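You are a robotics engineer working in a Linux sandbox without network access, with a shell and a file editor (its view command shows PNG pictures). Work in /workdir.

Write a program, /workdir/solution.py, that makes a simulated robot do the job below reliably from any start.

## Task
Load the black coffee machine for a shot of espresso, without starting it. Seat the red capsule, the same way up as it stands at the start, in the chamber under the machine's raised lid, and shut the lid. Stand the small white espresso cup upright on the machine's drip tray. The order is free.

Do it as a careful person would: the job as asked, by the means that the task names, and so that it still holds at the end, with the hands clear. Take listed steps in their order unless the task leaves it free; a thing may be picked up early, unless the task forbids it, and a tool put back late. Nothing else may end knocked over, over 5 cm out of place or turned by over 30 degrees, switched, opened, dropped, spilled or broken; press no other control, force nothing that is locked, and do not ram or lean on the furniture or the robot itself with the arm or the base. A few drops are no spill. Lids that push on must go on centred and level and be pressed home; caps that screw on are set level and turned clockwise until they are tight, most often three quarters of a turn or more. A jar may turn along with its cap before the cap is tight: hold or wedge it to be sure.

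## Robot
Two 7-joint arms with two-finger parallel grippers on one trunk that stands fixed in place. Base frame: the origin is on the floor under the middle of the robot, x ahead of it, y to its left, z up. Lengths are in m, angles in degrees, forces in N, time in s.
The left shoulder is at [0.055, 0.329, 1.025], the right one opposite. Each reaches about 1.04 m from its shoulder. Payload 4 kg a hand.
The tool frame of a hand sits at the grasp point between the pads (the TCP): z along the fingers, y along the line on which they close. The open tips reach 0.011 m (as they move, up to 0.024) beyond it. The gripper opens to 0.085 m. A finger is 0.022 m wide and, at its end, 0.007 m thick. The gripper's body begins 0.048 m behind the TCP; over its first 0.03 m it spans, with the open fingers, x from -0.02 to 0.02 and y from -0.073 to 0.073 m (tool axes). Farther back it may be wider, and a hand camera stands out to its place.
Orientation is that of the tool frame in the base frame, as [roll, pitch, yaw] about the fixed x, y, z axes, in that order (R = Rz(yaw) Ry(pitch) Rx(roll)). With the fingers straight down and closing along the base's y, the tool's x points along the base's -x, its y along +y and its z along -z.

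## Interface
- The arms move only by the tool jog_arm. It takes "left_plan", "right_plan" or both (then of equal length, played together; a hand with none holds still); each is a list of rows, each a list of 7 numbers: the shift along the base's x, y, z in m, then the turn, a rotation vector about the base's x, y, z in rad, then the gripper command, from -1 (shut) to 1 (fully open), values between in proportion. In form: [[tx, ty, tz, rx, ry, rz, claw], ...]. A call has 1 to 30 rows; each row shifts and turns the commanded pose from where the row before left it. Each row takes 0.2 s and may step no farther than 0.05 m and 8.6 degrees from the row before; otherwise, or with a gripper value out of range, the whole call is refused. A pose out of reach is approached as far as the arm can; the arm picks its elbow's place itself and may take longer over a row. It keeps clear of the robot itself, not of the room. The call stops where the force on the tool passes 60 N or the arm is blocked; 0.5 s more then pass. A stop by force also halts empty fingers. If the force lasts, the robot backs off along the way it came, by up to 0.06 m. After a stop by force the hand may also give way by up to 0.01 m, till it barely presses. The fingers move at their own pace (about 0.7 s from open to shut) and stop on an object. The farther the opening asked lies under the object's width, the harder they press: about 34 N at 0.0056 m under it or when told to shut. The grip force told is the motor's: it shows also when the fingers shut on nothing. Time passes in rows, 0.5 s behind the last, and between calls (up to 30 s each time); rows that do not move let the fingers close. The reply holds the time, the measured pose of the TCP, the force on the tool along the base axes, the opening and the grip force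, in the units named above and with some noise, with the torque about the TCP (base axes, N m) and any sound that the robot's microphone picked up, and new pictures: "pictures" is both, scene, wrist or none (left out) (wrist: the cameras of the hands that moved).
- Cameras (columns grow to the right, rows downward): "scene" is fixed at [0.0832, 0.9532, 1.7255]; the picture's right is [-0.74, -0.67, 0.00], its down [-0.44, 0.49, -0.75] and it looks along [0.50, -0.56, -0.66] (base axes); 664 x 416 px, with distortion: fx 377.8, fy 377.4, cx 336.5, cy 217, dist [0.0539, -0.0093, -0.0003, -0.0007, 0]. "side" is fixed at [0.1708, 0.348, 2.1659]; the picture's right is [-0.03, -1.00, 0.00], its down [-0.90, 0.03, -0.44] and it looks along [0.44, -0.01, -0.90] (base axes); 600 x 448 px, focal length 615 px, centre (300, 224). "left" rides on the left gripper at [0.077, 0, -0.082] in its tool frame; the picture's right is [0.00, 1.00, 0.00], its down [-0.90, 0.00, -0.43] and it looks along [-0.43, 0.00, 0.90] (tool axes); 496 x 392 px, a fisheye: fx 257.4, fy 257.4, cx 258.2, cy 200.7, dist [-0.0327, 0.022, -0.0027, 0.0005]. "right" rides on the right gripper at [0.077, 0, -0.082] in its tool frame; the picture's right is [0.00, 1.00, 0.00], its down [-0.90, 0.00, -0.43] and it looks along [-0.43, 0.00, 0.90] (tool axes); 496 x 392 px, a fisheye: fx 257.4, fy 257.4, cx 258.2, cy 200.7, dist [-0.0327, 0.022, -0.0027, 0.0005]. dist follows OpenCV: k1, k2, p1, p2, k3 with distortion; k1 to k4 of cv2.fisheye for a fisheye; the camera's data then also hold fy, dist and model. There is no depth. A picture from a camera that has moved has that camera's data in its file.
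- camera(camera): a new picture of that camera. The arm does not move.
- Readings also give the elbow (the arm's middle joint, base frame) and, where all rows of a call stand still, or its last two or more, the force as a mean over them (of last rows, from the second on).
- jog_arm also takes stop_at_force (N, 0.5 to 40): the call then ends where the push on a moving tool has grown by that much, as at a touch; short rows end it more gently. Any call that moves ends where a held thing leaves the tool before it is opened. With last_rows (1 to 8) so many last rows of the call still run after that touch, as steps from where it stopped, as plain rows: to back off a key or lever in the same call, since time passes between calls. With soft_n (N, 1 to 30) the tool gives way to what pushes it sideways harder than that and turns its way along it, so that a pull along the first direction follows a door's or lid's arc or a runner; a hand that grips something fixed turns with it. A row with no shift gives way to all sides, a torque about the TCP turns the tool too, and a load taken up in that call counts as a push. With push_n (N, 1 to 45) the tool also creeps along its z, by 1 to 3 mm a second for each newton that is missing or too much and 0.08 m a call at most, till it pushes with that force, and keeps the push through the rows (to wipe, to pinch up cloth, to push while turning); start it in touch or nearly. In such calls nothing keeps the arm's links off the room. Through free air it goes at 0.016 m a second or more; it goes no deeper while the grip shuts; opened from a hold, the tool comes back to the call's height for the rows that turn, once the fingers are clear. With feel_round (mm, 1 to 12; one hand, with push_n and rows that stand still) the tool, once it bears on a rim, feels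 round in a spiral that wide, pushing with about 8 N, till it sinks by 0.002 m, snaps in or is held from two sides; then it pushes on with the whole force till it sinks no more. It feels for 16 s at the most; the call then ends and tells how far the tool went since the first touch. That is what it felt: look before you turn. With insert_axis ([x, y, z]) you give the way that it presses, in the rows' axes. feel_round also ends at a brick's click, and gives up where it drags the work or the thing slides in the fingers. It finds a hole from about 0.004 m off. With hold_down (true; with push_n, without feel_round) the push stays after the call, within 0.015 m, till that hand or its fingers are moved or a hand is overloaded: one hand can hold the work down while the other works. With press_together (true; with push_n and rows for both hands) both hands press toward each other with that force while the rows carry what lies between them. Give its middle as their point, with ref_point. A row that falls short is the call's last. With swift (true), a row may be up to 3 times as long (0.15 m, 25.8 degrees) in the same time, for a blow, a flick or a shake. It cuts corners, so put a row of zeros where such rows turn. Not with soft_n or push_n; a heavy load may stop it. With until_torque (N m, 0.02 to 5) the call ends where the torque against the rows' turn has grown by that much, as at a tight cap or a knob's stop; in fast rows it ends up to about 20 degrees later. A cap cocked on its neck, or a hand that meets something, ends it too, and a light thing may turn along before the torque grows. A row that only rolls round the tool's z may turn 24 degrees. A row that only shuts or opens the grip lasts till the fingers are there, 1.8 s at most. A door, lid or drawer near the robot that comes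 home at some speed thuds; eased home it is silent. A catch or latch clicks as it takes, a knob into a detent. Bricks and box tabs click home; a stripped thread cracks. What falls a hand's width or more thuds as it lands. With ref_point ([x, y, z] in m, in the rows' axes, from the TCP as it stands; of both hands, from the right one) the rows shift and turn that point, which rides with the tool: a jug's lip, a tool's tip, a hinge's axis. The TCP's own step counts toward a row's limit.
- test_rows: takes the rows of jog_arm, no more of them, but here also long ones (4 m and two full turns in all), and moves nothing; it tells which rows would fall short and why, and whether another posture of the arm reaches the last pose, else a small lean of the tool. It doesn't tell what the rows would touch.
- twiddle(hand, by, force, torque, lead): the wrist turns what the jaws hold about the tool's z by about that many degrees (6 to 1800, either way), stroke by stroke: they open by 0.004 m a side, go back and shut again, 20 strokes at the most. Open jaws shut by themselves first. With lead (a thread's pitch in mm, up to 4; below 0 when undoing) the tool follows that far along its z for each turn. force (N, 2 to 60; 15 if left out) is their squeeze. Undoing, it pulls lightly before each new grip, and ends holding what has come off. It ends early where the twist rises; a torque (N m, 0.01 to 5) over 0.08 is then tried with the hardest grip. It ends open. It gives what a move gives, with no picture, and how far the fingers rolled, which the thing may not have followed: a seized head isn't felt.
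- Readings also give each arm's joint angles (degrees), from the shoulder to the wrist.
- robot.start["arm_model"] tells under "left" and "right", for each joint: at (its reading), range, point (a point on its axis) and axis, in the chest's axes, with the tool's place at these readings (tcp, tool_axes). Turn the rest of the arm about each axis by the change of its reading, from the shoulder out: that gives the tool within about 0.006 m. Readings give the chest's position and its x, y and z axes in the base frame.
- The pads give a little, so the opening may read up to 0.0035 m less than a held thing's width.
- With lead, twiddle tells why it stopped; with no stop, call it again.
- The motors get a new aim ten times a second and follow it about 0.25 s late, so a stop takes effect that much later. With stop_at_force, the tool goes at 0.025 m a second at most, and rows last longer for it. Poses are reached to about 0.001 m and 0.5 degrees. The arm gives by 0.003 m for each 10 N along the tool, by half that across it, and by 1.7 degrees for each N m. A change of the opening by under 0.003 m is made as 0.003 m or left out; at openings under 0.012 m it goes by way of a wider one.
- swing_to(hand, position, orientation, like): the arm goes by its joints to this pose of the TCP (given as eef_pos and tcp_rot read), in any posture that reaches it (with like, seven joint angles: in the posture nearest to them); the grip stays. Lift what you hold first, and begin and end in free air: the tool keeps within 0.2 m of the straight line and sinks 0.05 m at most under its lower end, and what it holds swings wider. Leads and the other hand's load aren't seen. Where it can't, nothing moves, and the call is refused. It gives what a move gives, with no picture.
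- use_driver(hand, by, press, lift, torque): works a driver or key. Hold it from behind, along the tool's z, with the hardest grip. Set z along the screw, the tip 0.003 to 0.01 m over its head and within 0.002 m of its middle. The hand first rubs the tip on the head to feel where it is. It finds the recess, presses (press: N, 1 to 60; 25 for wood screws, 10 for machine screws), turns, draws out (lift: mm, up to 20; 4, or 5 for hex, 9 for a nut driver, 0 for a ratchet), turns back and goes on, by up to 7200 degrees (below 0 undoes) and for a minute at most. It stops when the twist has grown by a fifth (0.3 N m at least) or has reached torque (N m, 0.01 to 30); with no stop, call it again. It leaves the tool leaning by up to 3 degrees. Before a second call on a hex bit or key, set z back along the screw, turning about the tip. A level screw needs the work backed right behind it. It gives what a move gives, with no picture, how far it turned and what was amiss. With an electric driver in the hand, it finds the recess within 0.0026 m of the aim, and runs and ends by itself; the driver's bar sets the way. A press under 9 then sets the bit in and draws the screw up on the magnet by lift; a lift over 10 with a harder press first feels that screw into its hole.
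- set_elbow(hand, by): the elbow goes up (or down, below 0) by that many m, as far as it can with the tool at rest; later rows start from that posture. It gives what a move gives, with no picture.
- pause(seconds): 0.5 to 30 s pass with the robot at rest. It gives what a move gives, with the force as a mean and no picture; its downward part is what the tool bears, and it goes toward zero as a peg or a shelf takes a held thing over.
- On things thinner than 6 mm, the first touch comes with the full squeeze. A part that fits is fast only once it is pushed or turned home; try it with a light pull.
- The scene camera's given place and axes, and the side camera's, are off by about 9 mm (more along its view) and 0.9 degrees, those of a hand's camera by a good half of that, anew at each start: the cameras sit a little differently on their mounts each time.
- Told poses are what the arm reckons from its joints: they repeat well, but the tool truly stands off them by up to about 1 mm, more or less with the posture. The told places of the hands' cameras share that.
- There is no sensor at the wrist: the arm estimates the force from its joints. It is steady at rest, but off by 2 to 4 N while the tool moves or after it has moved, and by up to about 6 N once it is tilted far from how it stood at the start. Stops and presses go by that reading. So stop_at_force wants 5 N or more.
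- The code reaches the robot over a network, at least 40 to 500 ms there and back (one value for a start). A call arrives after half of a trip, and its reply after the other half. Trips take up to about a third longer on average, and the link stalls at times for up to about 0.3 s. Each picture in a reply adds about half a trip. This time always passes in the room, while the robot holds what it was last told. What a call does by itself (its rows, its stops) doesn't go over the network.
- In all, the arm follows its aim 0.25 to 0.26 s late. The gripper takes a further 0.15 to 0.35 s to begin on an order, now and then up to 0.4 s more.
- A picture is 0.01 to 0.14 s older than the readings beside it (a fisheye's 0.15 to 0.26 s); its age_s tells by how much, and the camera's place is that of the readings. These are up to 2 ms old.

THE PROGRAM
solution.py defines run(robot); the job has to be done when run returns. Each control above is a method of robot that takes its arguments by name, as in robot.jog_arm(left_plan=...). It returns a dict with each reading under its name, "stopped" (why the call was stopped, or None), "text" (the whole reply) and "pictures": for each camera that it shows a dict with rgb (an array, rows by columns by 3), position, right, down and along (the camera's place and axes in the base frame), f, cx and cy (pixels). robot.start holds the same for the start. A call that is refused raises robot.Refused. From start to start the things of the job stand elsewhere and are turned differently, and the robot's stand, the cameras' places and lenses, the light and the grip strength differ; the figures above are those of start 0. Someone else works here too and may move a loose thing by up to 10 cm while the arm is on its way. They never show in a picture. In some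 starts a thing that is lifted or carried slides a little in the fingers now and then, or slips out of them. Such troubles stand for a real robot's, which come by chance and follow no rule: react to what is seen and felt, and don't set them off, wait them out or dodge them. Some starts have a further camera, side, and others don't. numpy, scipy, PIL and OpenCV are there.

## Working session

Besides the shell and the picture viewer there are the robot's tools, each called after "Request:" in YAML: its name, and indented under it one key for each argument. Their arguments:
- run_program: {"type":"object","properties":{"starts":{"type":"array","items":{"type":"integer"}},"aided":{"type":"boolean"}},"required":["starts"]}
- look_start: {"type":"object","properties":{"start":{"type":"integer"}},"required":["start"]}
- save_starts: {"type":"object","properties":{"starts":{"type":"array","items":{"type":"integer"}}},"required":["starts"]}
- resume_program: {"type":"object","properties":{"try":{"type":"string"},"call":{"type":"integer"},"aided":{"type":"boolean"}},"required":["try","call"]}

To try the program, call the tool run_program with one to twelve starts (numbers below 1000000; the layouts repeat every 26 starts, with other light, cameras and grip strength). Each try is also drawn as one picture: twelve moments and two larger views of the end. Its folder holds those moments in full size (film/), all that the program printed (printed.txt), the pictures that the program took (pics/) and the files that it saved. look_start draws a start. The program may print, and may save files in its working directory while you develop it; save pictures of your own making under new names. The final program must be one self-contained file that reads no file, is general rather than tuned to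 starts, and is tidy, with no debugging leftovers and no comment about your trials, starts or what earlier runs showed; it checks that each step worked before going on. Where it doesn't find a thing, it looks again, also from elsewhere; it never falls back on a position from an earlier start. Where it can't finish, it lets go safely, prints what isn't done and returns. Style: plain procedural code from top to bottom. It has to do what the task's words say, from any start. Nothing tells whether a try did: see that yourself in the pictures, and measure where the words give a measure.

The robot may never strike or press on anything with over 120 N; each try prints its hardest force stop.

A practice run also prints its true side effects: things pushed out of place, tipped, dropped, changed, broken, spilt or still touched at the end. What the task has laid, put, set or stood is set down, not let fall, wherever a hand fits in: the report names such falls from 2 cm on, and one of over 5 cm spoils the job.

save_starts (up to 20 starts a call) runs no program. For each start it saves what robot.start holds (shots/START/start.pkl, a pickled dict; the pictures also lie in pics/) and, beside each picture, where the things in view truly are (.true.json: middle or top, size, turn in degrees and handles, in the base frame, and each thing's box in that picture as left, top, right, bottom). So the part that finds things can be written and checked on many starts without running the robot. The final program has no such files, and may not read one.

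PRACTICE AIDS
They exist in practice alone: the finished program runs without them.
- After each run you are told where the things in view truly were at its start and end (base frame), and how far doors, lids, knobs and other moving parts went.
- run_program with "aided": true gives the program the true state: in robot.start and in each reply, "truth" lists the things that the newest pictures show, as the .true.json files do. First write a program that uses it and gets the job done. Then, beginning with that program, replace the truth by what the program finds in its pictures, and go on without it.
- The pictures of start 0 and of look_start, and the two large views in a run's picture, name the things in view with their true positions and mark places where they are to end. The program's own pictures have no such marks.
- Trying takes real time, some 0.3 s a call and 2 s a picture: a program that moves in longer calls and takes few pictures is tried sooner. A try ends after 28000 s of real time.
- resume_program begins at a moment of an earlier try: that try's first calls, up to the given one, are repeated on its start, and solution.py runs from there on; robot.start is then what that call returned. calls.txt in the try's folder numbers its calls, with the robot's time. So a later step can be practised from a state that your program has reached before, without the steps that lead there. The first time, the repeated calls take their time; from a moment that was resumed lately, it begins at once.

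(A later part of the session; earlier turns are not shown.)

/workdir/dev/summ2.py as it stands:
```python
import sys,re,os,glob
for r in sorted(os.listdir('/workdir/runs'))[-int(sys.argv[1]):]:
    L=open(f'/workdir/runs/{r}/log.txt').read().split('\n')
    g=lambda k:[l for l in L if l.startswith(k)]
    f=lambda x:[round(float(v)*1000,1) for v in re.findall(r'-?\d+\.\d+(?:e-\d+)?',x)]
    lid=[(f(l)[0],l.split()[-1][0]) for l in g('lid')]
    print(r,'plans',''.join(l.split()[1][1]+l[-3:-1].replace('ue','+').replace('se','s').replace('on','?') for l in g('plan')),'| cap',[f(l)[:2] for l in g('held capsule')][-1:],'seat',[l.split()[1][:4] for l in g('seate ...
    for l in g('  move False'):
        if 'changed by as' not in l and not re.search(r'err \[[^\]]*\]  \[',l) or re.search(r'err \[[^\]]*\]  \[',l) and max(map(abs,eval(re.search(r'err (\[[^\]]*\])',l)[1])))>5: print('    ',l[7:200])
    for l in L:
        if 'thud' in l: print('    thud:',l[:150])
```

Request:
run_program:
  starts: [123,124,125,126,127,129]

```text
start 123: the program ran to its end; ended at 122 s after 65 calls; force stops 0; side effects: none; picture: runs/021_start123/film.png
truly, at the start (base frame, m): coffee capsule middle [0.652, 0.516, 0.933], turned 140.0 degrees; capsule chamber top [0.821, 0.38, 1.11], turned 0.0 degrees; capsule lid middle [0.857, 0.38, 1.195], turned to 62.0 degrees (shut 0.0, open 80.0); espresso cup middle [0.584, 0.153, 0.949], turned 109.0 degrees; coffee machine drip tray top [0.812, 0.38, 0.936], turned 0.0 degrees; hob four zone key middle [0.624, -0.355, 0.926], slid to -0.0 (shut 0.0, open 0.002); hob three zone key middle [0.624, -0.315, 0.926], slid to -0.0 (shut 0.0, open 0.002); hob two zone key middle [0.624, -0.275, 0.926], slid to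 -0.0 (shut 0.0, open 0.002); hob one zone key middle [0.624, -0.235, 0.926], slid to -0.0 (shut 0.0, open 0.002); oven temperature dial middle [0.564, -0.375, 0.82], turned to 0.0 degrees (shut 0.0, open 260.0); tap spout middle [0.279, 1.017, 1.192], turned to 0.0 degrees (shut 0.0, open 60.0); hob power key middle [0.624, -0.095, 0.926], slid to -0.0 (shut 0.0, open 0.002)
truly, at the end (base frame, m): coffee capsule middle [0.821, 0.38, 1.123], turned 133.0 degrees; capsule chamber top [0.821, 0.38, 1.11], turned 0.0 degrees; capsule lid middle [0.827, 0.38, 1.147], turned to -0.0 degrees (shut 0.0, open 80.0); espresso cup middle [0.79, 0.388, 0.965], turned 150.0 degrees; coffee machine drip tray top [0.812, 0.38, 0.936], turned 0.0 degrees; hob four zone key middle [0.624, -0.355, 0.926], slid to -0.0 (shut 0.0, open 0.002); hob three zone key middle [0.624, -0.315, 0.926], slid to -0.0 (shut 0.0, open 0.002); hob two zone key middle [0.624, -0.275, 0.926], slid to -0.0 (shut 0.0, open 0.002); coffee capsule middle [0.645, 0.32, 0.933], turned 0.0 degrees; hob one zone key middle [0.624, -0.235, 0.926], slid to -0.0 (shut 0.0, open 0.002); hob plus key middle [0.624, -0.175, 0.926], slid to -0.0 (shut 0.0, open 0.002); oven temperature dial middle [0.564, -0.375, 0.82], turned to 0.0 degrees (shut 0.0, open 260.0); hob minus key middle [0.624, -0.135, 0.926], slid to -0.0 (shut 0.0, open 0.002); hob power key middle [0.624, -0.095, 0.926], slid to -0.0 (shut 0.0, open 0.002); used capsule pot middle [0.8, 0.245, 0.995], turned 0.0 degrees; microwave power dial middle [0.76, 0.626, 1.114], turned to 180.0 degrees (shut 0.0, open 180.0)
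truly, parts that move: capsule lid turns from 0 (shut) to 80 (open) degrees: 62 at the start, -0 to 62 on the way, -0 at the end; hob four zone key slides from 0 (shut) to 2 (open) mm: -0 at the start, -0 to -0 on the way, -0 at the end; hob three zone key slides from 0 (shut) to 2 (open) mm: -0 at the start, -0 to -0 on the way, -0 at the end; hob two zone key slides from 0 (shut) to 2 (open) mm: -0 at the start, -0 to -0 on the way, -0 at the end; hob one zone key slides from 0 (shut) to 2 (open) mm: -0 at the start, -0 to -0 on the way, -0 at the end; oven temperature dial turns from 0 (shut) to 260 (open) degrees: 0 at the start, 0 to 0 on the way, 0 at the end; tap spout turns from 0 (shut) to 60 (open) degrees: 0 at the start, 0 to 0 on the way, 0 at the end; hob power key slides from 0 (shut) to 2 (open) mm: -0 at the start, -0 to -0 on the way, -0 at the end
Done: cup on the tray, capsule seated, lid shut.

start 124: the program ran to its end; ended at 131 s after 66 calls; force stops 0; side effects: none; picture: runs/021_start124/film.png
truly, at the start (base frame, m): coffee capsule middle [0.779, -0.214, 0.933], turned 152.0 degrees; capsule chamber top [0.814, -0.347, 1.11], turned -45.0 degrees; capsule lid middle [0.839, -0.372, 1.195], turned to 62.0 degrees (shut 0.0, open 80.0); espresso cup middle [0.542, -0.445, 0.949], turned 170.0 degrees; coffee machine drip tray top [0.808, -0.341, 0.936], turned -45.0 degrees; hob power key middle [0.339, -0.544, 0.926], slid to -0.0 (shut 0.0, open 0.002); hob minus key middle [0.31, -0.572, 0.926], slid to -0.0 (shut 0.0, open 0.002); oven mode dial middle [0.338, -0.459, 0.82], turned to 0.0 degrees (shut 0.0, open 270.0); coffee capsule middle [0.647, -0.265, 0.933], turned -45.0 degrees; hob plus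 key middle [0.282, -0.6, 0.926], slid to -0.0 (shut 0.0, open 0.002); used capsule pot middle [0.704, -0.428, 0.995], turned -45.0 degrees; hob one zone key middle [0.24, -0.643, 0.926], slid to -0.0 (shut 0.0, open 0.002); hob two zone key middle [0.211, -0.671, 0.926], slid to -0.0 (shut 0.0, open 0.002)
truly, at the end (base frame, m): coffee capsule middle [0.811, -0.348, 1.123], turned 141.0 degrees; capsule chamber top [0.814, -0.347, 1.11], turned -45.0 degrees; capsule lid middle [0.818, -0.351, 1.147], turned to -0.0 degrees (shut 0.0, open 80.0); espresso cup middle [0.786, -0.332, 0.965], turned 166.0 degrees; coffee machine drip tray top [0.808, -0.341, 0.936], turned -45.0 degrees; coffee capsule middle [0.647, -0.265, 0.933], turned -45.0 degrees; used capsule pot middle [0.704, -0.428, 0.995], turned -45.0 degrees; microwave power dial middle [0.945, -0.13, 1.114], turned to 180.0 degrees (shut 0.0, open 180.0)
truly, parts that move: capsule lid turns from 0 (shut) to 80 (open) degrees: 62 at the start, -0 to 62 on the way, -0 at the end; hob power key slides from 0 (shut) to 2 (open) mm: -0 at the start, -0 to -0 on the way, -0 at the end; hob minus key slides from 0 (shut) to 2 (open) mm: -0 at the start, -0 to -0 on the way, -0 at the end; oven mode dial turns from 0 (shut) to 270 (open) degrees: 0 at the start, 0 to 0 on the way, 0 at the end; hob plus key slides from 0 (shut) to 2 (open) mm: -0 at the start, -0 to -0 on the way, -0 at the end; hob one zone key slides from 0 (shut) to 2 (open) mm: -0 at the start, -0 to -0 on the way, -0 at the end; hob two zone key slides from 0 (shut) to 2 (open) mm: -0 at the start, -0 to -0 on the way, -0 at the end; microwave power dial turns from 0 (shut) to 180 (open) degrees: 180 at the start, 180 to 180 on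 the way, 180 at the end
Done: cup on the tray, capsule seated, lid shut.

start 125: the program ran to its end; ended at 136 s after 65 calls; force stops 0; side effects: none; picture: runs/021_start125/film.png
truly, at the start (base frame, m): coffee capsule middle [0.597, 0.428, 0.933], turned 106.0 degrees; capsule chamber top [0.821, 0.28, 1.11], turned 0.0 degrees; capsule lid middle [0.857, 0.28, 1.195], turned to 62.0 degrees (shut 0.0, open 80.0); espresso cup middle [0.576, 0.153, 0.949], turned -84.0 degrees; coffee machine drip tray top [0.812, 0.28, 0.936], turned 0.0 degrees; tap spout middle [0.279, 0.917, 1.192], turned to 0.0 degrees (shut 0.0, open 60.0); hob one zone key middle [0.624, -0.335, 0.926], slid to -0.0 (shut 0.0, open 0.002); hob two zone key middle [0.624, -0.375, 0.926], slid to -0.0 (shut 0.0, open 0.002); hob plus key middle [0.624, -0.275, 0.926], slid to -0.0 (shut 0.0, open 0.002); hob three zone key middle [0.624, -0.415, 0.926], slid to -0.0 (shut 0.0, open 0.002); hob minus key middle [0.624, -0.235, 0.926], slid to -0.0 (shut 0.0, open 0.002); hob four zone key middle [0.624, -0.455, 0.926], slid to -0.0 (shut 0.0, open 0.002); hob power key middle [0.624, -0.195, 0.926], slid to -0.0 (shut 0.0, open 0.002); hot tap middle [0.216, 0.995, 0.993], turned to 0.0 degrees (shut 0.0, open 85.0); oven temperature dial middle [0.564, -0.475, 0.82], turned to 0.0 degrees (shut 0.0, open 260.0); cold tap middle [0.343, 0.995, 0.993], turned to 0.0 degrees (shut 0.0, open 85.0)
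truly, at the end (base frame, m): coffee capsule middle [0.823, 0.283, 1.123], turned 106.0 degrees; capsule chamber top [0.821, 0.28, 1.11], turned 0.0 degrees; capsule lid middle [0.827, 0.28, 1.147], turned to -0.0 degrees (shut 0.0, open 80.0); espresso cup middle [0.819, 0.266, 0.965], turned -49.0 degrees; coffee machine drip tray top [0.812, 0.28, 0.936], turned 0.0 degrees; hob one zone key middle [0.624, -0.335, 0.926], slid to -0.0 (shut 0.0, open 0.002); hob two zone key middle [0.624, -0.375, 0.926], slid to -0.0 (shut 0.0, open 0.002); hob plus key middle [0.624, -0.275, 0.926], slid to -0.0 (shut 0.0, open 0.002); hob three zone key middle [0.624, -0.415, 0.926], slid to -0.0 (shut 0.0, open 0.002); coffee capsule middle [0.645, 0.22, 0.933], turned 0.0 degrees; hob minus key middle [0.624, -0.235, 0.926], slid to -0.0 (shut 0.0, open 0.002); hob four zone key middle [0.624, -0.455, 0.926], slid to -0.0 (shut 0.0, open 0.002); hob power key middle [0.624, -0.195, 0.926], slid to -0.0 (shut 0.0, open 0.002); oven temperature dial middle [0.564, -0.475, 0.82], turned to 0.0 degrees (shut 0.0, open 260.0); used capsule pot middle [0.8, 0.145, 0.995], turned 0.0 degrees; oven mode dial middle [0.564, -0.135, 0.82], turned to 0.0 degrees (shut 0.0, open 270.0)
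truly, parts that move: capsule lid turns from 0 (shut) to 80 (open) degrees: 62 at the start, -0 to 62 on the way, -0 at the end; tap spout turns from 0 (shut) to 60 (open) degrees: 0 at the start, 0 to 0 on the way, 0 at the end; hob one zone key slides from 0 (shut) to 2 (open) mm: -0 at the start, -0 to -0 on the way, -0 at the end; hob two zone key slides from 0 (shut) to 2 (open) mm: -0 at the start, -0 to -0 on the way, -0 at the end; hob plus key slides from 0 (shut) to 2 (open) mm: -0 at the start, -0 to -0 on the way, -0 at the end; hob three zone key slides from 0 (shut) to 2 (open) mm: -0 at the start, -0 to -0 on the way, -0 at the end; hob minus key slides from 0 (shut) to 2 (open) mm: -0 at the start, -0 to -0 on the way, -0 at the end; hob four zone key slides from 0 (shut) to 2 (open) mm: -0 at the start, -0 to -0 on the way, -0 at the end
Done: cup on the tray, capsule seated, lid shut.

start 126: the program ran to its end; ended at 130 s after 67 calls; force stops 0; side effects: none; picture: runs/021_start126/film.png
truly, at the start (base frame, m): coffee capsule middle [0.618, 0.354, 0.933], turned -153.0 degrees; capsule chamber top [0.821, 0.28, 1.11], turned 0.0 degrees; capsule lid middle [0.857, 0.28, 1.195], turned to 62.0 degrees (shut 0.0, open 80.0); espresso cup middle [0.688, 0.058, 0.949], turned 73.0 degrees; coffee machine drip tray top [0.812, 0.28, 0.936], turned 0.0 degrees; hob one zone key middle [0.624, -0.335, 0.926], slid to -0.0 (shut 0.0, open 0.002); hob two zone key middle [0.624, -0.375, 0.926], slid to -0.0 (shut 0.0, open 0.002); hob plus key middle [0.624, -0.275, 0.926], slid to -0.0 (shut 0.0, open 0.002); hob three zone key middle [0.624, -0.415, 0.926], slid to -0.0 (shut 0.0, open 0.002); hob minus key middle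 [0.624, -0.235, 0.926], slid to -0.0 (shut 0.0, open 0.002); hob four zone key middle [0.624, -0.455, 0.926], slid to -0.0 (shut 0.0, open 0.002); hob power key middle [0.624, -0.195, 0.926], slid to -0.0 (shut 0.0, open 0.002); coffee capsule middle [0.645, 0.22, 0.933], turned 0.0 degrees; oven temperature dial middle [0.564, -0.475, 0.82], turned to 0.0 degrees (shut 0.0, open 260.0); oven mode dial middle [0.564, -0.135, 0.82], turned to 0.0 degrees (shut 0.0, open 270.0); microwave power dial middle [0.76, 0.526, 1.114], turned to 180.0 degrees (shut 0.0, open 180.0)
truly, at the end (base frame, m): coffee capsule middle [0.819, 0.28, 1.123], turned -157.0 degrees; capsule chamber top [0.821, 0.28, 1.11], turned 0.0 degrees; capsule lid middle [0.827, 0.28, 1.147], turned to -0.0 degrees (shut 0.0, open 80.0); espresso cup middle [0.819, 0.294, 0.965], turned 48.0 degrees; coffee machine drip tray top [0.812, 0.28, 0.936], turned 0.0 degrees; hob one zone key middle [0.624, -0.335, 0.926], slid to -0.0 (shut 0.0, open 0.002); hob two zone key middle [0.624, -0.375, 0.926], slid to -0.0 (shut 0.0, open 0.002); hob plus key middle [0.624, -0.275, 0.926], slid to -0.0 (shut 0.0, open 0.002); hob three zone key middle [0.624, -0.415, 0.926], slid to -0.0 (shut 0.0, open 0.002); coffee capsule middle [0.645, 0.22, 0.933], turned 0.0 degrees; hob minus key middle [0.624, -0.235, 0.926], slid to -0.0 (shut 0.0, open 0.002); hob four zone key middle [0.624, -0.455, 0.926], slid to -0.0 (shut 0.0, open 0.002); hob power key middle [0.624, -0.195, 0.926], slid to -0.0 (shut 0.0, open 0.002); oven temperature dial middle [0.564, -0.475, 0.82], turned to 0.0 degrees (shut 0.0, open 260.0); used capsule pot middle [0.8, 0.145, 0.995], turned 0.0 degrees; oven mode dial middle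 [0.564, -0.135, 0.82], turned to 0.0 degrees (shut 0.0, open 270.0)
truly, parts that move: capsule lid turns from 0 (shut) to 80 (open) degrees: 62 at the start, -0 to 62 on the way, -0 at the end; hob one zone key slides from 0 (shut) to 2 (open) mm: -0 at the start, -0 to -0 on the way, -0 at the end; hob two zone key slides from 0 (shut) to 2 (open) mm: -0 at the start, -0 to -0 on the way, -0 at the end; hob plus key slides from 0 (shut) to 2 (open) mm: -0 at the start, -0 to -0 on the way, -0 at the end; hob three zone key slides from 0 (shut) to 2 (open) mm: -0 at the start, -0 to -0 on the way, -0 at the end; hob minus key slides from 0 (shut) to 2 (open) mm: -0 at the start, -0 to -0 on the way, -0 at the end; hob four zone key slides from 0 (shut) to 2 (open) mm: -0 at the start, -0 to -0 on the way, -0 at the end; hob power key slides from 0 (shut) to 2 (open) mm: -0 at the start, -0 to -0 on the way, -0 at the end
Done: cup on the tray, capsule seated, lid shut.

start 127: the program ran to its end; ended at 156 s after 66 calls; force stops 0; side effects: none; picture: runs/021_start127/film.png
truly, at the start (base frame, m): coffee capsule middle [0.867, -0.109, 0.933], turned -163.0 degrees; capsule chamber top [0.849, -0.312, 1.11], turned -45.0 degrees; capsule lid middle [0.874, -0.337, 1.195], turned to 62.0 degrees (shut 0.0, open 80.0); espresso cup middle [0.628, -0.303, 0.949], turned 72.0 degrees; coffee machine drip tray top [0.843, -0.305, 0.936], turned -45.0 degrees; hob power key middle [0.374, -0.508, 0.926], slid to -0.0 (shut 0.0, open 0.002); hob minus key middle [0.346, -0.537, 0.926], slid to -0.0 (shut 0.0, open 0.002); hob plus key middle [0.317, -0.565, 0.926], slid to -0.0 (shut 0.0, open 0.002); oven mode dial middle [0.374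, -0.423, 0.82], turned to 0.0 degrees (shut 0.0, open 270.0); hob one zone key middle [0.275, -0.607, 0.926], slid to -0.0 (shut 0.0, open 0.002); coffee capsule middle [0.682, -0.23, 0.933], turned -45.0 degrees; hob two zone key middle [0.247, -0.636, 0.926], slid to -0.0 (shut 0.0, open 0.002); used capsule pot middle [0.739, -0.392, 0.995], turned -45.0 degrees; hob three zone key middle [0.218, -0.664, 0.926], slid to -0.0 (shut 0.0, open 0.002); hob four zone key middle [0.19, -0.692, 0.926], slid to -0.0 (shut 0.0, open 0.002)
truly, at the end (base frame, m): coffee capsule middle [0.848, -0.311, 1.123], turned 179.0 degrees; capsule chamber top [0.849, -0.312, 1.11], turned -45.0 degrees; capsule lid middle [0.854, -0.316, 1.147], turned to -0.0 degrees (shut 0.0, open 80.0); espresso cup middle [0.856, -0.302, 0.965], turned 2.0 degrees; coffee machine drip tray top [0.843, -0.305, 0.936], turned -45.0 degrees; coffee capsule middle [0.682, -0.23, 0.933], turned -45.0 degrees; used capsule pot middle [0.739, -0.392, 0.995], turned -45.0 degrees; microwave power dial middle [0.981, -0.095, 1.114], turned to 180.0 degrees (shut 0.0, open 180.0)
truly, parts that move: capsule lid turns from 0 (shut) to 80 (open) degrees: 62 at the start, -0 to 62 on the way, -0 at the end; hob power key slides from 0 (shut) to 2 (open) mm: -0 at the start, -0 to -0 on the way, -0 at the end; hob minus key slides from 0 (shut) to 2 (open) mm: -0 at the start, -0 to -0 on the way, -0 at the end; hob plus key slides from 0 (shut) to 2 (open) mm: -0 at the start, -0 to -0 on the way, -0 at the end; oven mode dial turns from 0 (shut) to 270 (open) degrees: 0 at the start, 0 to 0 on the way, 0 at the end; hob one zone key slides from 0 (shut) to 2 (open) mm: -0 at the start, -0 to -0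 on the way, -0 at the end; hob two zone key slides from 0 (shut) to 2 (open) mm: -0 at the start, -0 to -0 on the way, -0 at the end; hob three zone key slides from 0 (shut) to 2 (open) mm: -0 at the start, -0 to -0 on the way, -0 at the end
Done: cup on the tray, capsule seated, lid shut.

start 129: the program ran to its end; ended at 132 s after 65 calls; force stops 0; side effects: none; picture: runs/021_start129/film.png
truly, at the start (base frame, m): coffee capsule middle [0.686, 0.327, 0.933], turned 154.0 degrees; capsule chamber top [0.821, 0.28, 1.11], turned 0.0 degrees; capsule lid middle [0.857, 0.28, 1.195], turned to 62.0 degrees (shut 0.0, open 80.0); espresso cup middle [0.691, 0.005, 0.949], turned -177.0 degrees; coffee machine drip tray top [0.812, 0.28, 0.936], turned 0.0 degrees; hob one zone key middle [0.624, -0.335, 0.926], slid to -0.0 (shut 0.0, open 0.002); hob two zone key middle [0.624, -0.375, 0.926], slid to -0.0 (shut 0.0, open 0.002); hob plus key middle [0.624, -0.275, 0.926], slid to -0.0 (shut 0.0, open 0.002); hob three zone key middle [0.624, -0.415, 0.926], slid to -0.0 (shut 0.0, open 0.002); hob minus key middle [0.624, -0.235, 0.926], slid to -0.0 (shut 0.0, open 0.002); hob four zone key middle [0.624, -0.455, 0.926], slid to -0.0 (shut 0.0, open 0.002); hob power key middle [0.624, -0.195, 0.926], slid to -0.0 (shut 0.0, open 0.002); coffee capsule middle [0.645, 0.22, 0.933], turned 0.0 degrees; oven temperature dial middle [0.564, -0.475, 0.82], turned to 0.0 degrees (shut 0.0, open 260.0); oven mode dial middle [0.564, -0.135, 0.82], turned to 0.0 degrees (shut 0.0, open 270.0); microwave power dial middle [0.76, 0.526, 1.114], turned to 180.0 degrees (shut 0.0, open 180.0)
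truly, at the end (base frame, m): coffee capsule middle [0.82, 0.28, 1.123], turned 154.0 degrees; capsule chamber top [0.821, 0.28, 1.11], turned 0.0 degrees; capsule lid middle [0.827, 0.28, 1.147], turned to -0.0 degrees (shut 0.0, open 80.0); espresso cup middle [0.791, 0.274, 0.965], turned -160.0 degrees; coffee machine drip tray top [0.812, 0.28, 0.936], turned 0.0 degrees; hob one zone key middle [0.624, -0.335, 0.926], slid to -0.0 (shut 0.0, open 0.002); hob two zone key middle [0.624, -0.375, 0.926], slid to -0.0 (shut 0.0, open 0.002); hob plus key middle [0.624, -0.275, 0.926], slid to -0.0 (shut 0.0, open 0.002); hob three zone key middle [0.624, -0.415, 0.926], slid to -0.0 (shut 0.0, open 0.002); coffee capsule middle [0.645, 0.22, 0.933], turned 0.0 degrees; hob minus key middle [0.624, -0.235, 0.926], slid to -0.0 (shut 0.0, open 0.002); hob four zone key middle [0.624, -0.455, 0.926], slid to -0.0 (shut 0.0, open 0.002); hob power key middle [0.624, -0.195, 0.926], slid to -0.0 (shut 0.0, open 0.002); oven temperature dial middle [0.564, -0.475, 0.82], turned to 0.0 degrees (shut 0.0, open 260.0); used capsule pot middle [0.8, 0.145, 0.995], turned 0.0 degrees; oven mode dial middle [0.564, -0.135, 0.82], turned to 0.0 degrees (shut 0.0, open 270.0)
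truly, parts that move: capsule lid turns from 0 (shut) to 80 (open) degrees: 62 at the start, -0 to 62 on the way, -0 at the end; hob one zone key slides from 0 (shut) to 2 (open) mm: -0 at the start, -0 to -0 on the way, -0 at the end; hob two zone key slides from 0 (shut) to 2 (open) mm: -0 at the start, -0 to -0 on the way, -0 at the end; hob plus key slides from 0 (shut) to 2 (open) mm: -0 at the start, -0 to -0 on the way, -0 at the end; hob three zone key slides from 0 (shut) to 2 (open) mm: -0 at the start, -0 to -0 on the way, -0 at the end; hob minus key slides from 0 (shut) to 2 (open) mm: -0 at the start, -0 to -0 on the way, -0 at the end; hob four zone key slides from 0 (shut) to 2 (open) mm: -0 at the start, -0 to -0 on the way, -0 at the end; hob power key slides from 0 (shut) to 2 (open) mm: -0 at the start, -0 to -0 on the way, -0 at the end
Done: cup on the tray, capsule seated, lid shut.
```

View /workdir/runs/021_start127/film.png

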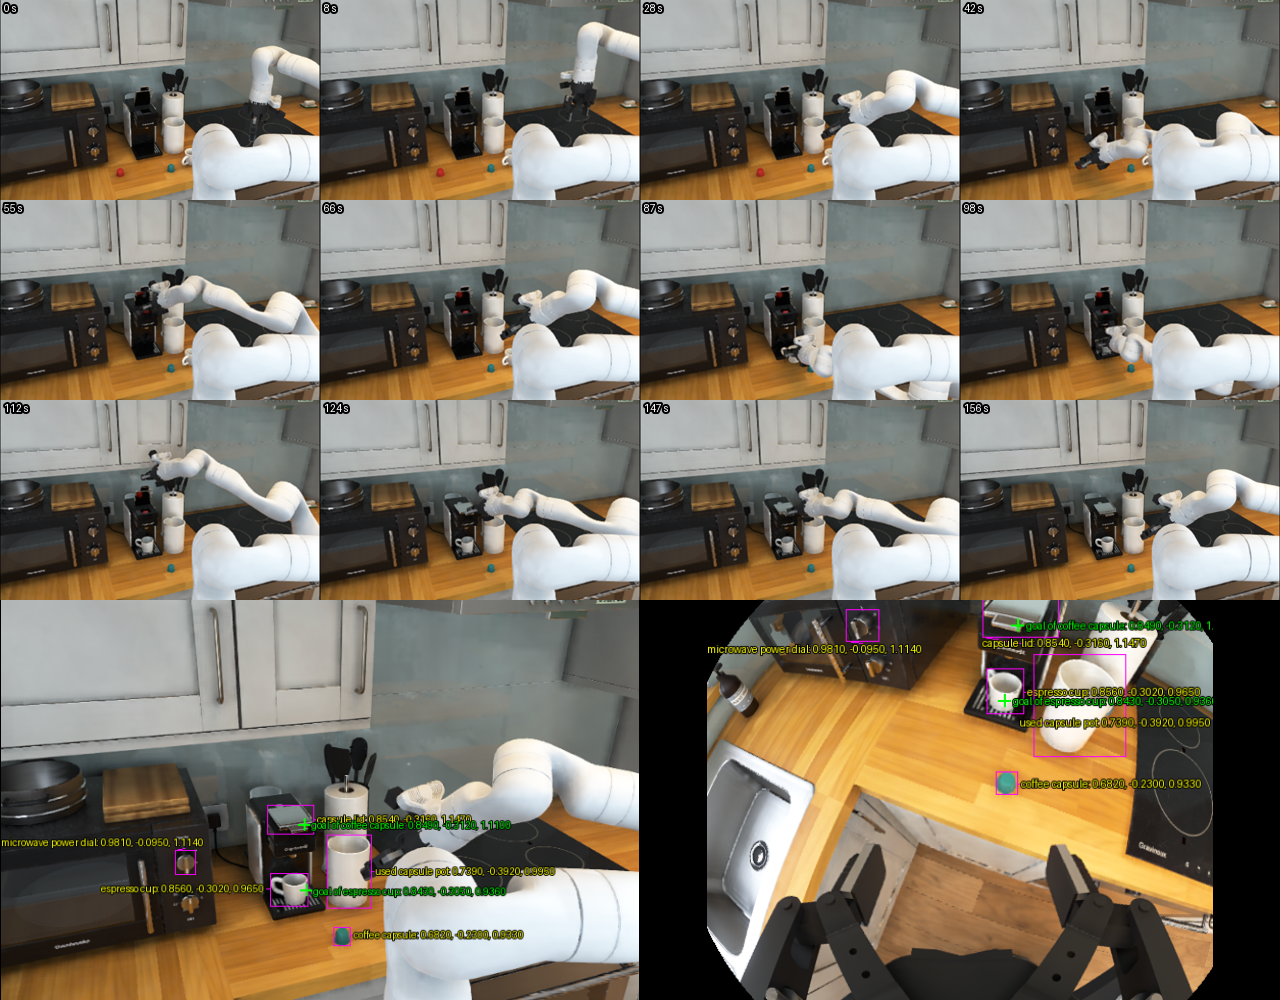

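```bash
cd /workdir; python3 dev/summ2.py 6
```

```text
021_start123 plans a+u+ | cap [[-3.6, -0.4]] seat ['0.89'] cup [[2.8, -0.1, -4.8]] lid [(5.4, 'F'), (0.9, 'T')] unreach 0
021_start124 plans a+u+ | cap [[-0.5, -0.0]] seat ['0.91'] cup [[4.0, 0.1, -2.8]] lid [(5.2, 'F'), (0.6, 'T')] unreach 0
021_start125 plans a+u+ | cap [[0.1, 0.1]] seat ['0.91'] cup [[1.6, -1.0, -3.0]] lid [(5.4, 'F'), (0.6, 'T')] unreach 0
021_start126 plans a+u+ | cap [[-0.5, 0.0]] seat ['0.92'] cup [[2.8, -0.3, -3.7]] lid [(5.9, 'F'), (0.9, 'T')] unreach 0
021_start127 plans a+u+ | cap [[0.1, -0.6]] seat ['0.93'] cup [[3.9, 0.3, -5.3]] lid [(5.3, 'F'), (0.4, 'T')] unreach 0
021_start129 plans a+u+ | cap [[0.6, 0.0]] seat ['0.93'] cup [[0.9, 0.1, -3.0]] lid [(5.5, 'F'), (1.1, 'T')] unreach 0
```

Request:
run_program:
  starts: [104,105,107,108,109,110,111,112,114,116,119,128]

```text
start 104: the program ran to its end; ended at 133 s after 64 calls; force stops 0; side effects: none; picture: runs/022_start104/film.png
truly, at the start (base frame, m): coffee capsule middle [0.572, 0.519, 0.933], turned 177.0 degrees; capsule chamber top [0.821, 0.43, 1.11], turned 0.0 degrees; capsule lid middle [0.857, 0.43, 1.195], turned to 62.0 degrees (shut 0.0, open 80.0); espresso cup middle [0.661, 0.16, 0.949], turned -39.0 degrees; coffee machine drip tray top [0.812, 0.43, 0.936], turned 0.0 degrees; hob four zone key middle [0.624, -0.305, 0.926], slid to -0.0 (shut 0.0, open 0.002); hob three zone key middle [0.624, -0.265, 0.926], slid to -0.0 (shut 0.0, open 0.002); hob two zone key middle [0.624, -0.225, 0.926], slid to -0.0 (shut 0.0, open 0.002); hob one zone key middle [0.624, -0.185, 0.926], slid to -0.0 (shut 0.0, open 0.002); oven temperature dial middle [0.564, -0.325, 0.82], turned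 to 0.0 degrees (shut 0.0, open 260.0); hob plus key middle [0.624, -0.125, 0.926], slid to -0.0 (shut 0.0, open 0.002); hob minus key middle [0.624, -0.085, 0.926], slid to -0.0 (shut 0.0, open 0.002); tap spout middle [0.279, 1.067, 1.192], turned to 0.0 degrees (shut 0.0, open 60.0); hob power key middle [0.624, -0.045, 0.926], slid to -0.0 (shut 0.0, open 0.002)
truly, at the end (base frame, m): coffee capsule middle [0.82, 0.431, 1.123], turned 178.0 degrees; capsule chamber top [0.821, 0.43, 1.11], turned 0.0 degrees; capsule lid middle [0.827, 0.43, 1.147], turned to -0.0 degrees (shut 0.0, open 80.0); espresso cup middle [0.818, 0.417, 0.965], turned -47.0 degrees; coffee machine drip tray top [0.812, 0.43, 0.936], turned 0.0 degrees; hob four zone key middle [0.624, -0.305, 0.926], slid to -0.0 (shut 0.0, open 0.002); hob three zone key middle [0.624, -0.265, 0.926], slid to -0.0 (shut 0.0, open 0.002); coffee capsule middle [0.645, 0.37, 0.933], turned 0.0 degrees; hob two zone key middle [0.624, -0.225, 0.926], slid to -0.0 (shut 0.0, open 0.002); hob one zone key middle [0.624, -0.185, 0.926], slid to -0.0 (shut 0.0, open 0.002); oven temperature dial middle [0.564, -0.325, 0.82], turned to 0.0 degrees (shut 0.0, open 260.0); hob plus key middle [0.624, -0.125, 0.926], slid to -0.0 (shut 0.0, open 0.002); hob minus key middle [0.624, -0.085, 0.926], slid to -0.0 (shut 0.0, open 0.002); used capsule pot middle [0.8, 0.295, 0.995], turned 0.0 degrees; hob power key middle [0.624, -0.045, 0.926], slid to -0.0 (shut 0.0, open 0.002); microwave power dial middle [0.76, 0.676, 1.114], turned to 180.0 degrees (shut 0.0, open 180.0)
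truly, parts that move: capsule lid turns from 0 (shut) to 80 (open) degrees: 62 at the start, -0 to 62 on the way, -0 at the end; hob four zone key slides from 0 (shut) to 2 (open) mm: -0 at the start, -0 to -0 on the way, -0 at the end; hob three zone key slides from 0 (shut) to 2 (open) mm: -0 at the start, -0 to -0 on the way, -0 at the end; hob two zone key slides from 0 (shut) to 2 (open) mm: -0 at the start, -0 to -0 on the way, -0 at the end; hob one zone key slides from 0 (shut) to 2 (open) mm: -0 at the start, -0 to -0 on the way, -0 at the end; oven temperature dial turns from 0 (shut) to 260 (open) degrees: 0 at the start, 0 to 0 on the way, 0 at the end; hob plus key slides from 0 (shut) to 2 (open) mm: -0 at the start, -0 to -0 on the way, -0 at the end; hob minus key slides from 0 (shut) to 2 (open) mm: -0 at the start, -0 to -0 on the way, -0 at the end
Done: cup on the tray, capsule seated, lid shut.

start 105: the program ran to its end; ended at 123 s after 66 calls; force stops 0; side effects: none; picture: runs/022_start105/film.png
truly, at the start (base frame, m): coffee capsule middle [0.8, -0.276, 0.933], turned -109.0 degrees; capsule chamber top [0.849, -0.453, 1.11], turned -45.0 degrees; capsule lid middle [0.874, -0.478, 1.195], turned to 62.0 degrees (shut 0.0, open 80.0); espresso cup middle [0.571, -0.556, 0.949], turned -52.0 degrees; coffee machine drip tray top [0.843, -0.447, 0.936], turned -45.0 degrees; coffee capsule middle [0.682, -0.371, 0.933], turned -45.0 degrees; used capsule pot middle [0.739, -0.534, 0.995], turned -45.0 degrees; hob power key middle [0.374, -0.65, 0.926], slid to -0.0 (shut 0.0, open 0.002); oven mode dial middle [0.374, -0.565, 0.82], turned to 0.0 degrees (shut 0.0, open 270.0); hob minus key middle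 [0.346, -0.678, 0.926], slid to -0.0 (shut 0.0, open 0.002); kitchen roll middle [0.799, -0.658, 1.04], turned -45.0 degrees
truly, at the end (base frame, m): coffee capsule middle [0.847, -0.452, 1.123], turned -123.0 degrees; capsule chamber top [0.849, -0.453, 1.11], turned -45.0 degrees; capsule lid middle [0.853, -0.457, 1.147], turned to -0.0 degrees (shut 0.0, open 80.0); espresso cup middle [0.856, -0.443, 0.965], turned 5.0 degrees; coffee machine drip tray top [0.843, -0.447, 0.936], turned -45.0 degrees; coffee capsule middle [0.682, -0.371, 0.933], turned -45.0 degrees; used capsule pot middle [0.739, -0.534, 0.995], turned -45.0 degrees; microwave power dial middle [0.981, -0.236, 1.114], turned to 180.0 degrees (shut 0.0, open 180.0)
truly, parts that move: capsule lid turns from 0 (shut) to 80 (open) degrees: 62 at the start, -0 to 62 on the way, -0 at the end; hob power key slides from 0 (shut) to 2 (open) mm: -0 at the start, -0 to -0 on the way, -0 at the end; oven mode dial turns from 0 (shut) to 270 (open) degrees: 0 at the start, 0 to 0 on the way, 0 at the end; hob minus key slides from 0 (shut) to 2 (open) mm: -0 at the start, -0 to -0 on the way, -0 at the end; microwave power dial turns from 0 (shut) to 180 (open) degrees: 180 at the start, 180 to 180 on the way, 180 at the end; microwave timer dial turns from 0 (shut) to 300 (open) degrees: -0 at the start, -0 to -0 on the way, -0 at the end; microwave door turns from 0 (shut) to 100 (open) degrees: 0 at the start, 0 to 0 on the way, 0 at the end; hob plus key slides from 0 (shut) to 2 (open) mm: -0 at the start, -0 to -0 on the way, -0 at the end
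Done: cup on the tray, capsule seated, lid shut.

start 107: the program ran to its end; ended at 140 s after 78 calls; force stops 0; side effects: none; picture: runs/022_start107/film.png
truly, at the start (base frame, m): coffee capsule middle [0.665, 0.53, 0.933], turned 61.0 degrees; capsule chamber top [0.821, 0.43, 1.11], turned 0.0 degrees; capsule lid middle [0.857, 0.43, 1.195], turned to 62.0 degrees (shut 0.0, open 80.0); espresso cup middle [0.614, 0.179, 0.949], turned 158.0 degrees; coffee machine drip tray top [0.812, 0.43, 0.936], turned 0.0 degrees; hob four zone key middle [0.624, -0.305, 0.926], slid to -0.0 (shut 0.0, open 0.002); hob three zone key middle [0.624, -0.265, 0.926], slid to -0.0 (shut 0.0, open 0.002); hob two zone key middle [0.624, -0.225, 0.926], slid to -0.0 (shut 0.0, open 0.002); hob one zone key middle [0.624, -0.185, 0.926], slid to -0.0 (shut 0.0, open 0.002); oven temperature dial middle [0.564, -0.325, 0.82], turned to 0.0 degrees (shut 0.0, open 260.0); hob plus key middle [0.624, -0.125, 0.926], slid to -0.0 (shut 0.0, open 0.002); hob minus key middle [0.624, -0.085, 0.926], slid to -0.0 (shut 0.0, open 0.002); tap spout middle [0.279, 1.067, 1.192], turned to 0.0 degrees (shut 0.0, open 60.0); hob power key middle [0.624, -0.045, 0.926], slid to -0.0 (shut 0.0, open 0.002)
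truly, at the end (base frame, m): coffee capsule middle [0.82, 0.428, 1.123], turned 31.0 degrees; capsule chamber top [0.821, 0.43, 1.11], turned 0.0 degrees; capsule lid middle [0.827, 0.43, 1.147], turned to -0.0 degrees (shut 0.0, open 80.0); espresso cup middle [0.788, 0.434, 0.965], turned 171.0 degrees; coffee machine drip tray top [0.812, 0.43, 0.936], turned 0.0 degrees; hob four zone key middle [0.624, -0.305, 0.926], slid to -0.0 (shut 0.0, open 0.002); hob three zone key middle [0.624, -0.265, 0.926], slid to -0.0 (shut 0.0, open 0.002); coffee capsule middle [0.645, 0.37, 0.933], turned 0.0 degrees; hob two zone key middle [0.624, -0.225, 0.926], slid to -0.0 (shut 0.0, open 0.002); hob one zone key middle [0.624, -0.185, 0.926], slid to -0.0 (shut 0.0, open 0.002); oven temperature dial middle [0.564, -0.325, 0.82], turned to 0.0 degrees (shut 0.0, open 260.0); hob plus key middle [0.624, -0.125, 0.926], slid to -0.0 (shut 0.0, open 0.002); hob minus key middle [0.624, -0.085, 0.926], slid to -0.0 (shut 0.0, open 0.002); used capsule pot middle [0.8, 0.295, 0.995], turned 0.0 degrees; hob power key middle [0.624, -0.045, 0.926], slid to -0.0 (shut 0.0, open 0.002); microwave power dial middle [0.76, 0.676, 1.114], turned to 180.0 degrees (shut 0.0, open 180.0)
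truly, parts that move: capsule lid turns from 0 (shut) to 80 (open) degrees: 62 at the start, -0 to 62 on the way, -0 at the end; hob four zone key slides from 0 (shut) to 2 (open) mm: -0 at the start, -0 to -0 on the way, -0 at the end; hob three zone key slides from 0 (shut) to 2 (open) mm: -0 at the start, -0 to -0 on the way, -0 at the end; hob two zone key slides from 0 (shut) to 2 (open) mm: -0 at the start, -0 to -0 on the way, -0 at the end; hob one zone key slides from 0 (shut) to 2 (open) mm: -0 at the start, -0 to -0 on the way, -0 at the end; oven temperature dial turns from 0 (shut) to 260 (open) degrees: 0 at the start, 0 to 0 on the way, 0 at the end; hob plus key slides from 0 (shut) to 2 (open) mm: -0 at the start, -0 to -0 on the way, -0 at the end; hob minus key slides from 0 (shut) to 2 (open) mm: -0 at the start, -0 to -0 on the way, -0 at the end
The capsule is not in the hand; looking for it again.
Done: cup on the tray, capsule seated, lid shut.

start 108: the program ran to its end; ended at 158 s after 90 calls; force stops 0; side effects: none; picture: runs/022_start108/film.png
truly, at the start (base frame, m): coffee capsule middle [0.568, 0.402, 0.933], turned -13.0 degrees; capsule chamber top [0.821, 0.33, 1.11], turned 0.0 degrees; capsule lid middle [0.857, 0.33, 1.195], turned to 62.0 degrees (shut 0.0, open 80.0); espresso cup middle [0.603, 0.156, 0.949], turned -28.0 degrees; coffee machine drip tray top [0.812, 0.33, 0.936], turned 0.0 degrees; hob two zone key middle [0.624, -0.325, 0.926], slid to -0.0 (shut 0.0, open 0.002); hob three zone key middle [0.624, -0.365, 0.926], slid to -0.0 (shut 0.0, open 0.002); hob one zone key middle [0.624, -0.285, 0.926], slid to -0.0 (shut 0.0, open 0.002); hob four zone key middle [0.624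, -0.405, 0.926], slid to -0.0 (shut 0.0, open 0.002); hob plus key middle [0.624, -0.225, 0.926], slid to -0.0 (shut 0.0, open 0.002); coffee capsule middle [0.645, 0.27, 0.933], turned 0.0 degrees; hob minus key middle [0.624, -0.185, 0.926], slid to -0.0 (shut 0.0, open 0.002); oven temperature dial middle [0.564, -0.425, 0.82], turned to 0.0 degrees (shut 0.0, open 260.0); hob power key middle [0.624, -0.145, 0.926], slid to -0.0 (shut 0.0, open 0.002); oven mode dial middle [0.564, -0.085, 0.82], turned to 0.0 degrees (shut 0.0, open 270.0)
truly, at the end (base frame, m): coffee capsule middle [0.823, 0.332, 1.123], turned 7.0 degrees; capsule chamber top [0.821, 0.33, 1.11], turned 0.0 degrees; capsule lid middle [0.827, 0.33, 1.147], turned to -0.0 degrees (shut 0.0, open 80.0); espresso cup middle [0.82, 0.319, 0.965], turned -46.0 degrees; coffee machine drip tray top [0.812, 0.33, 0.936], turned 0.0 degrees; hob two zone key middle [0.624, -0.325, 0.926], slid to -0.0 (shut 0.0, open 0.002); hob three zone key middle [0.624, -0.365, 0.926], slid to -0.0 (shut 0.0, open 0.002); hob one zone key middle [0.624, -0.285, 0.926], slid to -0.0 (shut 0.0, open 0.002); hob four zone key middle [0.624, -0.405, 0.926], slid to -0.0 (shut 0.0, open 0.002); coffee capsule middle [0.645, 0.27, 0.933], turned 0.0 degrees; hob plus key middle [0.624, -0.225, 0.926], slid to -0.0 (shut 0.0, open 0.002); hob minus key middle [0.624, -0.185, 0.926], slid to -0.0 (shut 0.0, open 0.002); oven temperature dial middle [0.564, -0.425, 0.82], turned to 0.0 degrees (shut 0.0, open 260.0); hob power key middle [0.624, -0.145, 0.926], slid to -0.0 (shut 0.0, open 0.002); used capsule pot middle [0.8, 0.195, 0.995], turned 0.0 degrees; microwave power dial middle [0.76, 0.576, 1.114], turned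 to 180.0 degrees (shut 0.0, open 180.0)
truly, parts that move: capsule lid turns from 0 (shut) to 80 (open) degrees: 62 at the start, -0 to 62 on the way, -0 at the end; hob two zone key slides from 0 (shut) to 2 (open) mm: -0 at the start, -0 to -0 on the way, -0 at the end; hob three zone key slides from 0 (shut) to 2 (open) mm: -0 at the start, -0 to -0 on the way, -0 at the end; hob one zone key slides from 0 (shut) to 2 (open) mm: -0 at the start, -0 to -0 on the way, -0 at the end; hob four zone key slides from 0 (shut) to 2 (open) mm: -0 at the start, -0 to -0 on the way, -0 at the end; hob plus key slides from 0 (shut) to 2 (open) mm: -0 at the start, -0 to -0 on the way, -0 at the end; hob minus key slides from 0 (shut) to 2 (open) mm: -0 at the start, -0 to -0 on the way, -0 at the end; oven temperature dial turns from 0 (shut) to 260 (open) degrees: 0 at the start, 0 to 0 on the way, 0 at the end
Done: cup on the tray, capsule seated, lid shut.

start 109: the program ran to its end; ended at 244 s after 107 calls; force stops 0; side effects: none; picture: runs/022_start109/film.png
truly, at the start (base frame, m): coffee capsule middle [0.704, -0.105, 0.933], turned -105.0 degrees; capsule chamber top [0.849, -0.312, 1.11], turned -45.0 degrees; capsule lid middle [0.874, -0.337, 1.195], turned to 62.0 degrees (shut 0.0, open 80.0); espresso cup middle [0.549, -0.331, 0.949], turned 21.0 degrees; coffee machine drip tray top [0.843, -0.305, 0.936], turned -45.0 degrees; hob power key middle [0.374, -0.508, 0.926], slid to -0.0 (shut 0.0, open 0.002); hob minus key middle [0.346, -0.537, 0.926], slid to -0.0 (shut 0.0, open 0.002); hob plus key middle [0.317, -0.565, 0.926], slid to -0.0 (shut 0.0, open 0.002); oven mode dial middle [0.374, -0.423, 0.82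], turned to 0.0 degrees (shut 0.0, open 270.0); hob one zone key middle [0.275, -0.607, 0.926], slid to -0.0 (shut 0.0, open 0.002); coffee capsule middle [0.682, -0.23, 0.933], turned -45.0 degrees; hob two zone key middle [0.247, -0.636, 0.926], slid to -0.0 (shut 0.0, open 0.002); used capsule pot middle [0.739, -0.392, 0.995], turned -45.0 degrees; hob three zone key middle [0.218, -0.664, 0.926], slid to -0.0 (shut 0.0, open 0.002); hob four zone key middle [0.19, -0.692, 0.926], slid to -0.0 (shut 0.0, open 0.002)
truly, at the end (base frame, m): coffee capsule middle [0.85, -0.313, 1.123], turned -123.0 degrees; capsule chamber top [0.849, -0.312, 1.11], turned -45.0 degrees; capsule lid middle [0.853, -0.316, 1.147], turned to -0.0 degrees (shut 0.0, open 80.0); espresso cup middle [0.838, -0.313, 0.965], turned -77.0 degrees; coffee machine drip tray top [0.843, -0.305, 0.936], turned -45.0 degrees; coffee capsule middle [0.682, -0.23, 0.933], turned -45.0 degrees; used capsule pot middle [0.739, -0.392, 0.995], turned -45.0 degrees; microwave power dial middle [0.981, -0.095, 1.114], turned to 180.0 degrees (shut 0.0, open 180.0)
truly, parts that move: capsule lid turns from 0 (shut) to 80 (open) degrees: 62 at the start, -0 to 62 on the way, -0 at the end; hob power key slides from 0 (shut) to 2 (open) mm: -0 at the start, -0 to -0 on the way, -0 at the end; hob minus key slides from 0 (shut) to 2 (open) mm: -0 at the start, -0 to -0 on the way, -0 at the end; hob plus key slides from 0 (shut) to 2 (open) mm: -0 at the start, -0 to -0 on the way, -0 at the end; oven mode dial turns from 0 (shut) to 270 (open) degrees: 0 at the start, 0 to 0 on the way, 0 at the end; hob one zone key slides from 0 (shut) to 2 (open) mm: -0 at the start, -0 to -0 on the way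, -0 at the end; hob two zone key slides from 0 (shut) to 2 (open) mm: -0 at the start, -0 to -0 on the way, -0 at the end; hob three zone key slides from 0 (shut) to 2 (open) mm: -0 at the start, -0 to -0 on the way, -0 at the end
The cup is not in the hand; looking for it again.
Done: cup on the tray, capsule seated, lid shut.

start 110: the program ran to its end; ended at 122 s after 67 calls; force stops 0; side effects: none; picture: runs/022_start110/film.png
truly, at the start (base frame, m): coffee capsule middle [0.703, 0.474, 0.933], turned -95.0 degrees; capsule chamber top [0.821, 0.38, 1.11], turned 0.0 degrees; capsule lid middle [0.857, 0.38, 1.195], turned to 62.0 degrees (shut 0.0, open 80.0); espresso cup middle [0.612, 0.144, 0.949], turned -159.0 degrees; coffee machine drip tray top [0.812, 0.38, 0.936], turned 0.0 degrees; hob four zone key middle [0.624, -0.355, 0.926], slid to -0.0 (shut 0.0, open 0.002); hob three zone key middle [0.624, -0.315, 0.926], slid to -0.0 (shut 0.0, open 0.002); hob two zone key middle [0.624, -0.275, 0.926], slid to -0.0 (shut 0.0, open 0.002); coffee capsule middle [0.645, 0.32, 0.933], turned 0.0 degrees; hob one zone key middle [0.624, -0.235, 0.926], slid to -0.0 (shut 0.0, open 0.002); hob plus key middle [0.624, -0.175, 0.926], slid to -0.0 (shut 0.0, open 0.002); oven temperature dial middle [0.564, -0.375, 0.82], turned to 0.0 degrees (shut 0.0, open 260.0); hob minus key middle [0.624, -0.135, 0.926], slid to -0.0 (shut 0.0, open 0.002); hob power key middle [0.624, -0.095, 0.926], slid to -0.0 (shut 0.0, open 0.002)
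truly, at the end (base frame, m): coffee capsule middle [0.82, 0.38, 1.123], turned -105.0 degrees; capsule chamber top [0.821, 0.38, 1.11], turned 0.0 degrees; capsule lid middle [0.827, 0.38, 1.147], turned to -0.0 degrees (shut 0.0, open 80.0); espresso cup middle [0.793, 0.371, 0.965], turned -151.0 degrees; coffee machine drip tray top [0.812, 0.38, 0.936], turned 0.0 degrees; hob four zone key middle [0.624, -0.355, 0.926], slid to -0.0 (shut 0.0, open 0.002); hob three zone key middle [0.624, -0.315, 0.926], slid to -0.0 (shut 0.0, open 0.002); hob two zone key middle [0.624, -0.275, 0.926], slid to -0.0 (shut 0.0, open 0.002); coffee capsule middle [0.645, 0.32, 0.933], turned 0.0 degrees; hob one zone key middle [0.624, -0.235, 0.926], slid to -0.0 (shut 0.0, open 0.002); hob plus key middle [0.624, -0.175, 0.926], slid to -0.0 (shut 0.0, open 0.002); oven temperature dial middle [0.564, -0.375, 0.82], turned to 0.0 degrees (shut 0.0, open 260.0); hob minus key middle [0.624, -0.135, 0.926], slid to -0.0 (shut 0.0, open 0.002); hob power key middle [0.624, -0.095, 0.926], slid to -0.0 (shut 0.0, open 0.002); used capsule pot middle [0.8, 0.245, 0.995], turned 0.0 degrees; microwave power dial middle [0.76, 0.626, 1.114], turned to 180.0 degrees (shut 0.0, open 180.0)
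truly, parts that move: capsule lid turns from 0 (shut) to 80 (open) degrees: 62 at the start, -0 to 62 on the way, -0 at the end; hob four zone key slides from 0 (shut) to 2 (open) mm: -0 at the start, -0 to -0 on the way, -0 at the end; hob three zone key slides from 0 (shut) to 2 (open) mm: -0 at the start, -0 to -0 on the way, -0 at the end; hob two zone key slides from 0 (shut) to 2 (open) mm: -0 at the start, -0 to -0 on the way, -0 at the end; hob one zone key slides from 0 (shut) to 2 (open) mm: -0 at the start, -0 to -0 on the way, -0 at the end; hob plus key slides from 0 (shut) to 2 (open) mm: -0 at the start, -0 to -0 on the way, -0 at the end; oven temperature dial turns from 0 (shut) to 260 (open) degrees: 0 at the start, 0 to 0 on the way, 0 at the end; hob minus key slides from 0 (shut) to 2 (open) mm: -0 at the start, -0 to -0 on the way, -0 at the end
Done: cup on the tray, capsule seated, lid shut.

start 111: the program ran to its end; ended at 123 s after 66 calls; force stops 0; side effects: none; picture: runs/022_start111/film.png
truly, at the start (base frame, m): coffee capsule middle [0.587, 0.555, 0.933], turned -133.0 degrees; capsule chamber top [0.821, 0.43, 1.11], turned 0.0 degrees; capsule lid middle [0.857, 0.43, 1.195], turned to 62.0 degrees (shut 0.0, open 80.0); espresso cup middle [0.646, 0.287, 0.949], turned 1.0 degrees; coffee machine drip tray top [0.812, 0.43, 0.936], turned 0.0 degrees; hob four zone key middle [0.624, -0.305, 0.926], slid to -0.0 (shut 0.0, open 0.002); hob three zone key middle [0.624, -0.265, 0.926], slid to -0.0 (shut 0.0, open 0.002); hob two zone key middle [0.624, -0.225, 0.926], slid to -0.0 (shut 0.0, open 0.002); hob one zone key middle [0.624, -0.185, 0.926], slid to -0.0 (shut 0.0, open 0.002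); oven temperature dial middle [0.564, -0.325, 0.82], turned to 0.0 degrees (shut 0.0, open 260.0); hob plus key middle [0.624, -0.125, 0.926], slid to -0.0 (shut 0.0, open 0.002); hob minus key middle [0.624, -0.085, 0.926], slid to -0.0 (shut 0.0, open 0.002); tap spout middle [0.279, 1.067, 1.192], turned to 0.0 degrees (shut 0.0, open 60.0); hob power key middle [0.624, -0.045, 0.926], slid to -0.0 (shut 0.0, open 0.002)
truly, at the end (base frame, m): coffee capsule middle [0.82, 0.429, 1.123], turned -140.0 degrees; capsule chamber top [0.821, 0.43, 1.11], turned 0.0 degrees; capsule lid middle [0.827, 0.43, 1.147], turned to -0.0 degrees (shut 0.0, open 80.0); espresso cup middle [0.819, 0.442, 0.965], turned 46.0 degrees; coffee machine drip tray top [0.812, 0.43, 0.936], turned 0.0 degrees; hob four zone key middle [0.624, -0.305, 0.926], slid to -0.0 (shut 0.0, open 0.002); hob three zone key middle [0.624, -0.265, 0.926], slid to -0.0 (shut 0.0, open 0.002); coffee capsule middle [0.645, 0.37, 0.933], turned 0.0 degrees; hob two zone key middle [0.624, -0.225, 0.926], slid to -0.0 (shut 0.0, open 0.002); hob one zone key middle [0.624, -0.185, 0.926], slid to -0.0 (shut 0.0, open 0.002); oven temperature dial middle [0.564, -0.325, 0.82], turned to 0.0 degrees (shut 0.0, open 260.0); hob plus key middle [0.624, -0.125, 0.926], slid to -0.0 (shut 0.0, open 0.002); hob minus key middle [0.624, -0.085, 0.926], slid to -0.0 (shut 0.0, open 0.002); used capsule pot middle [0.8, 0.295, 0.995], turned 0.0 degrees; hob power key middle [0.624, -0.045, 0.926], slid to -0.0 (shut 0.0, open 0.002); microwave power dial middle [0.76, 0.676, 1.114], turned to 180.0 degrees (shut 0.0, open 180.0)
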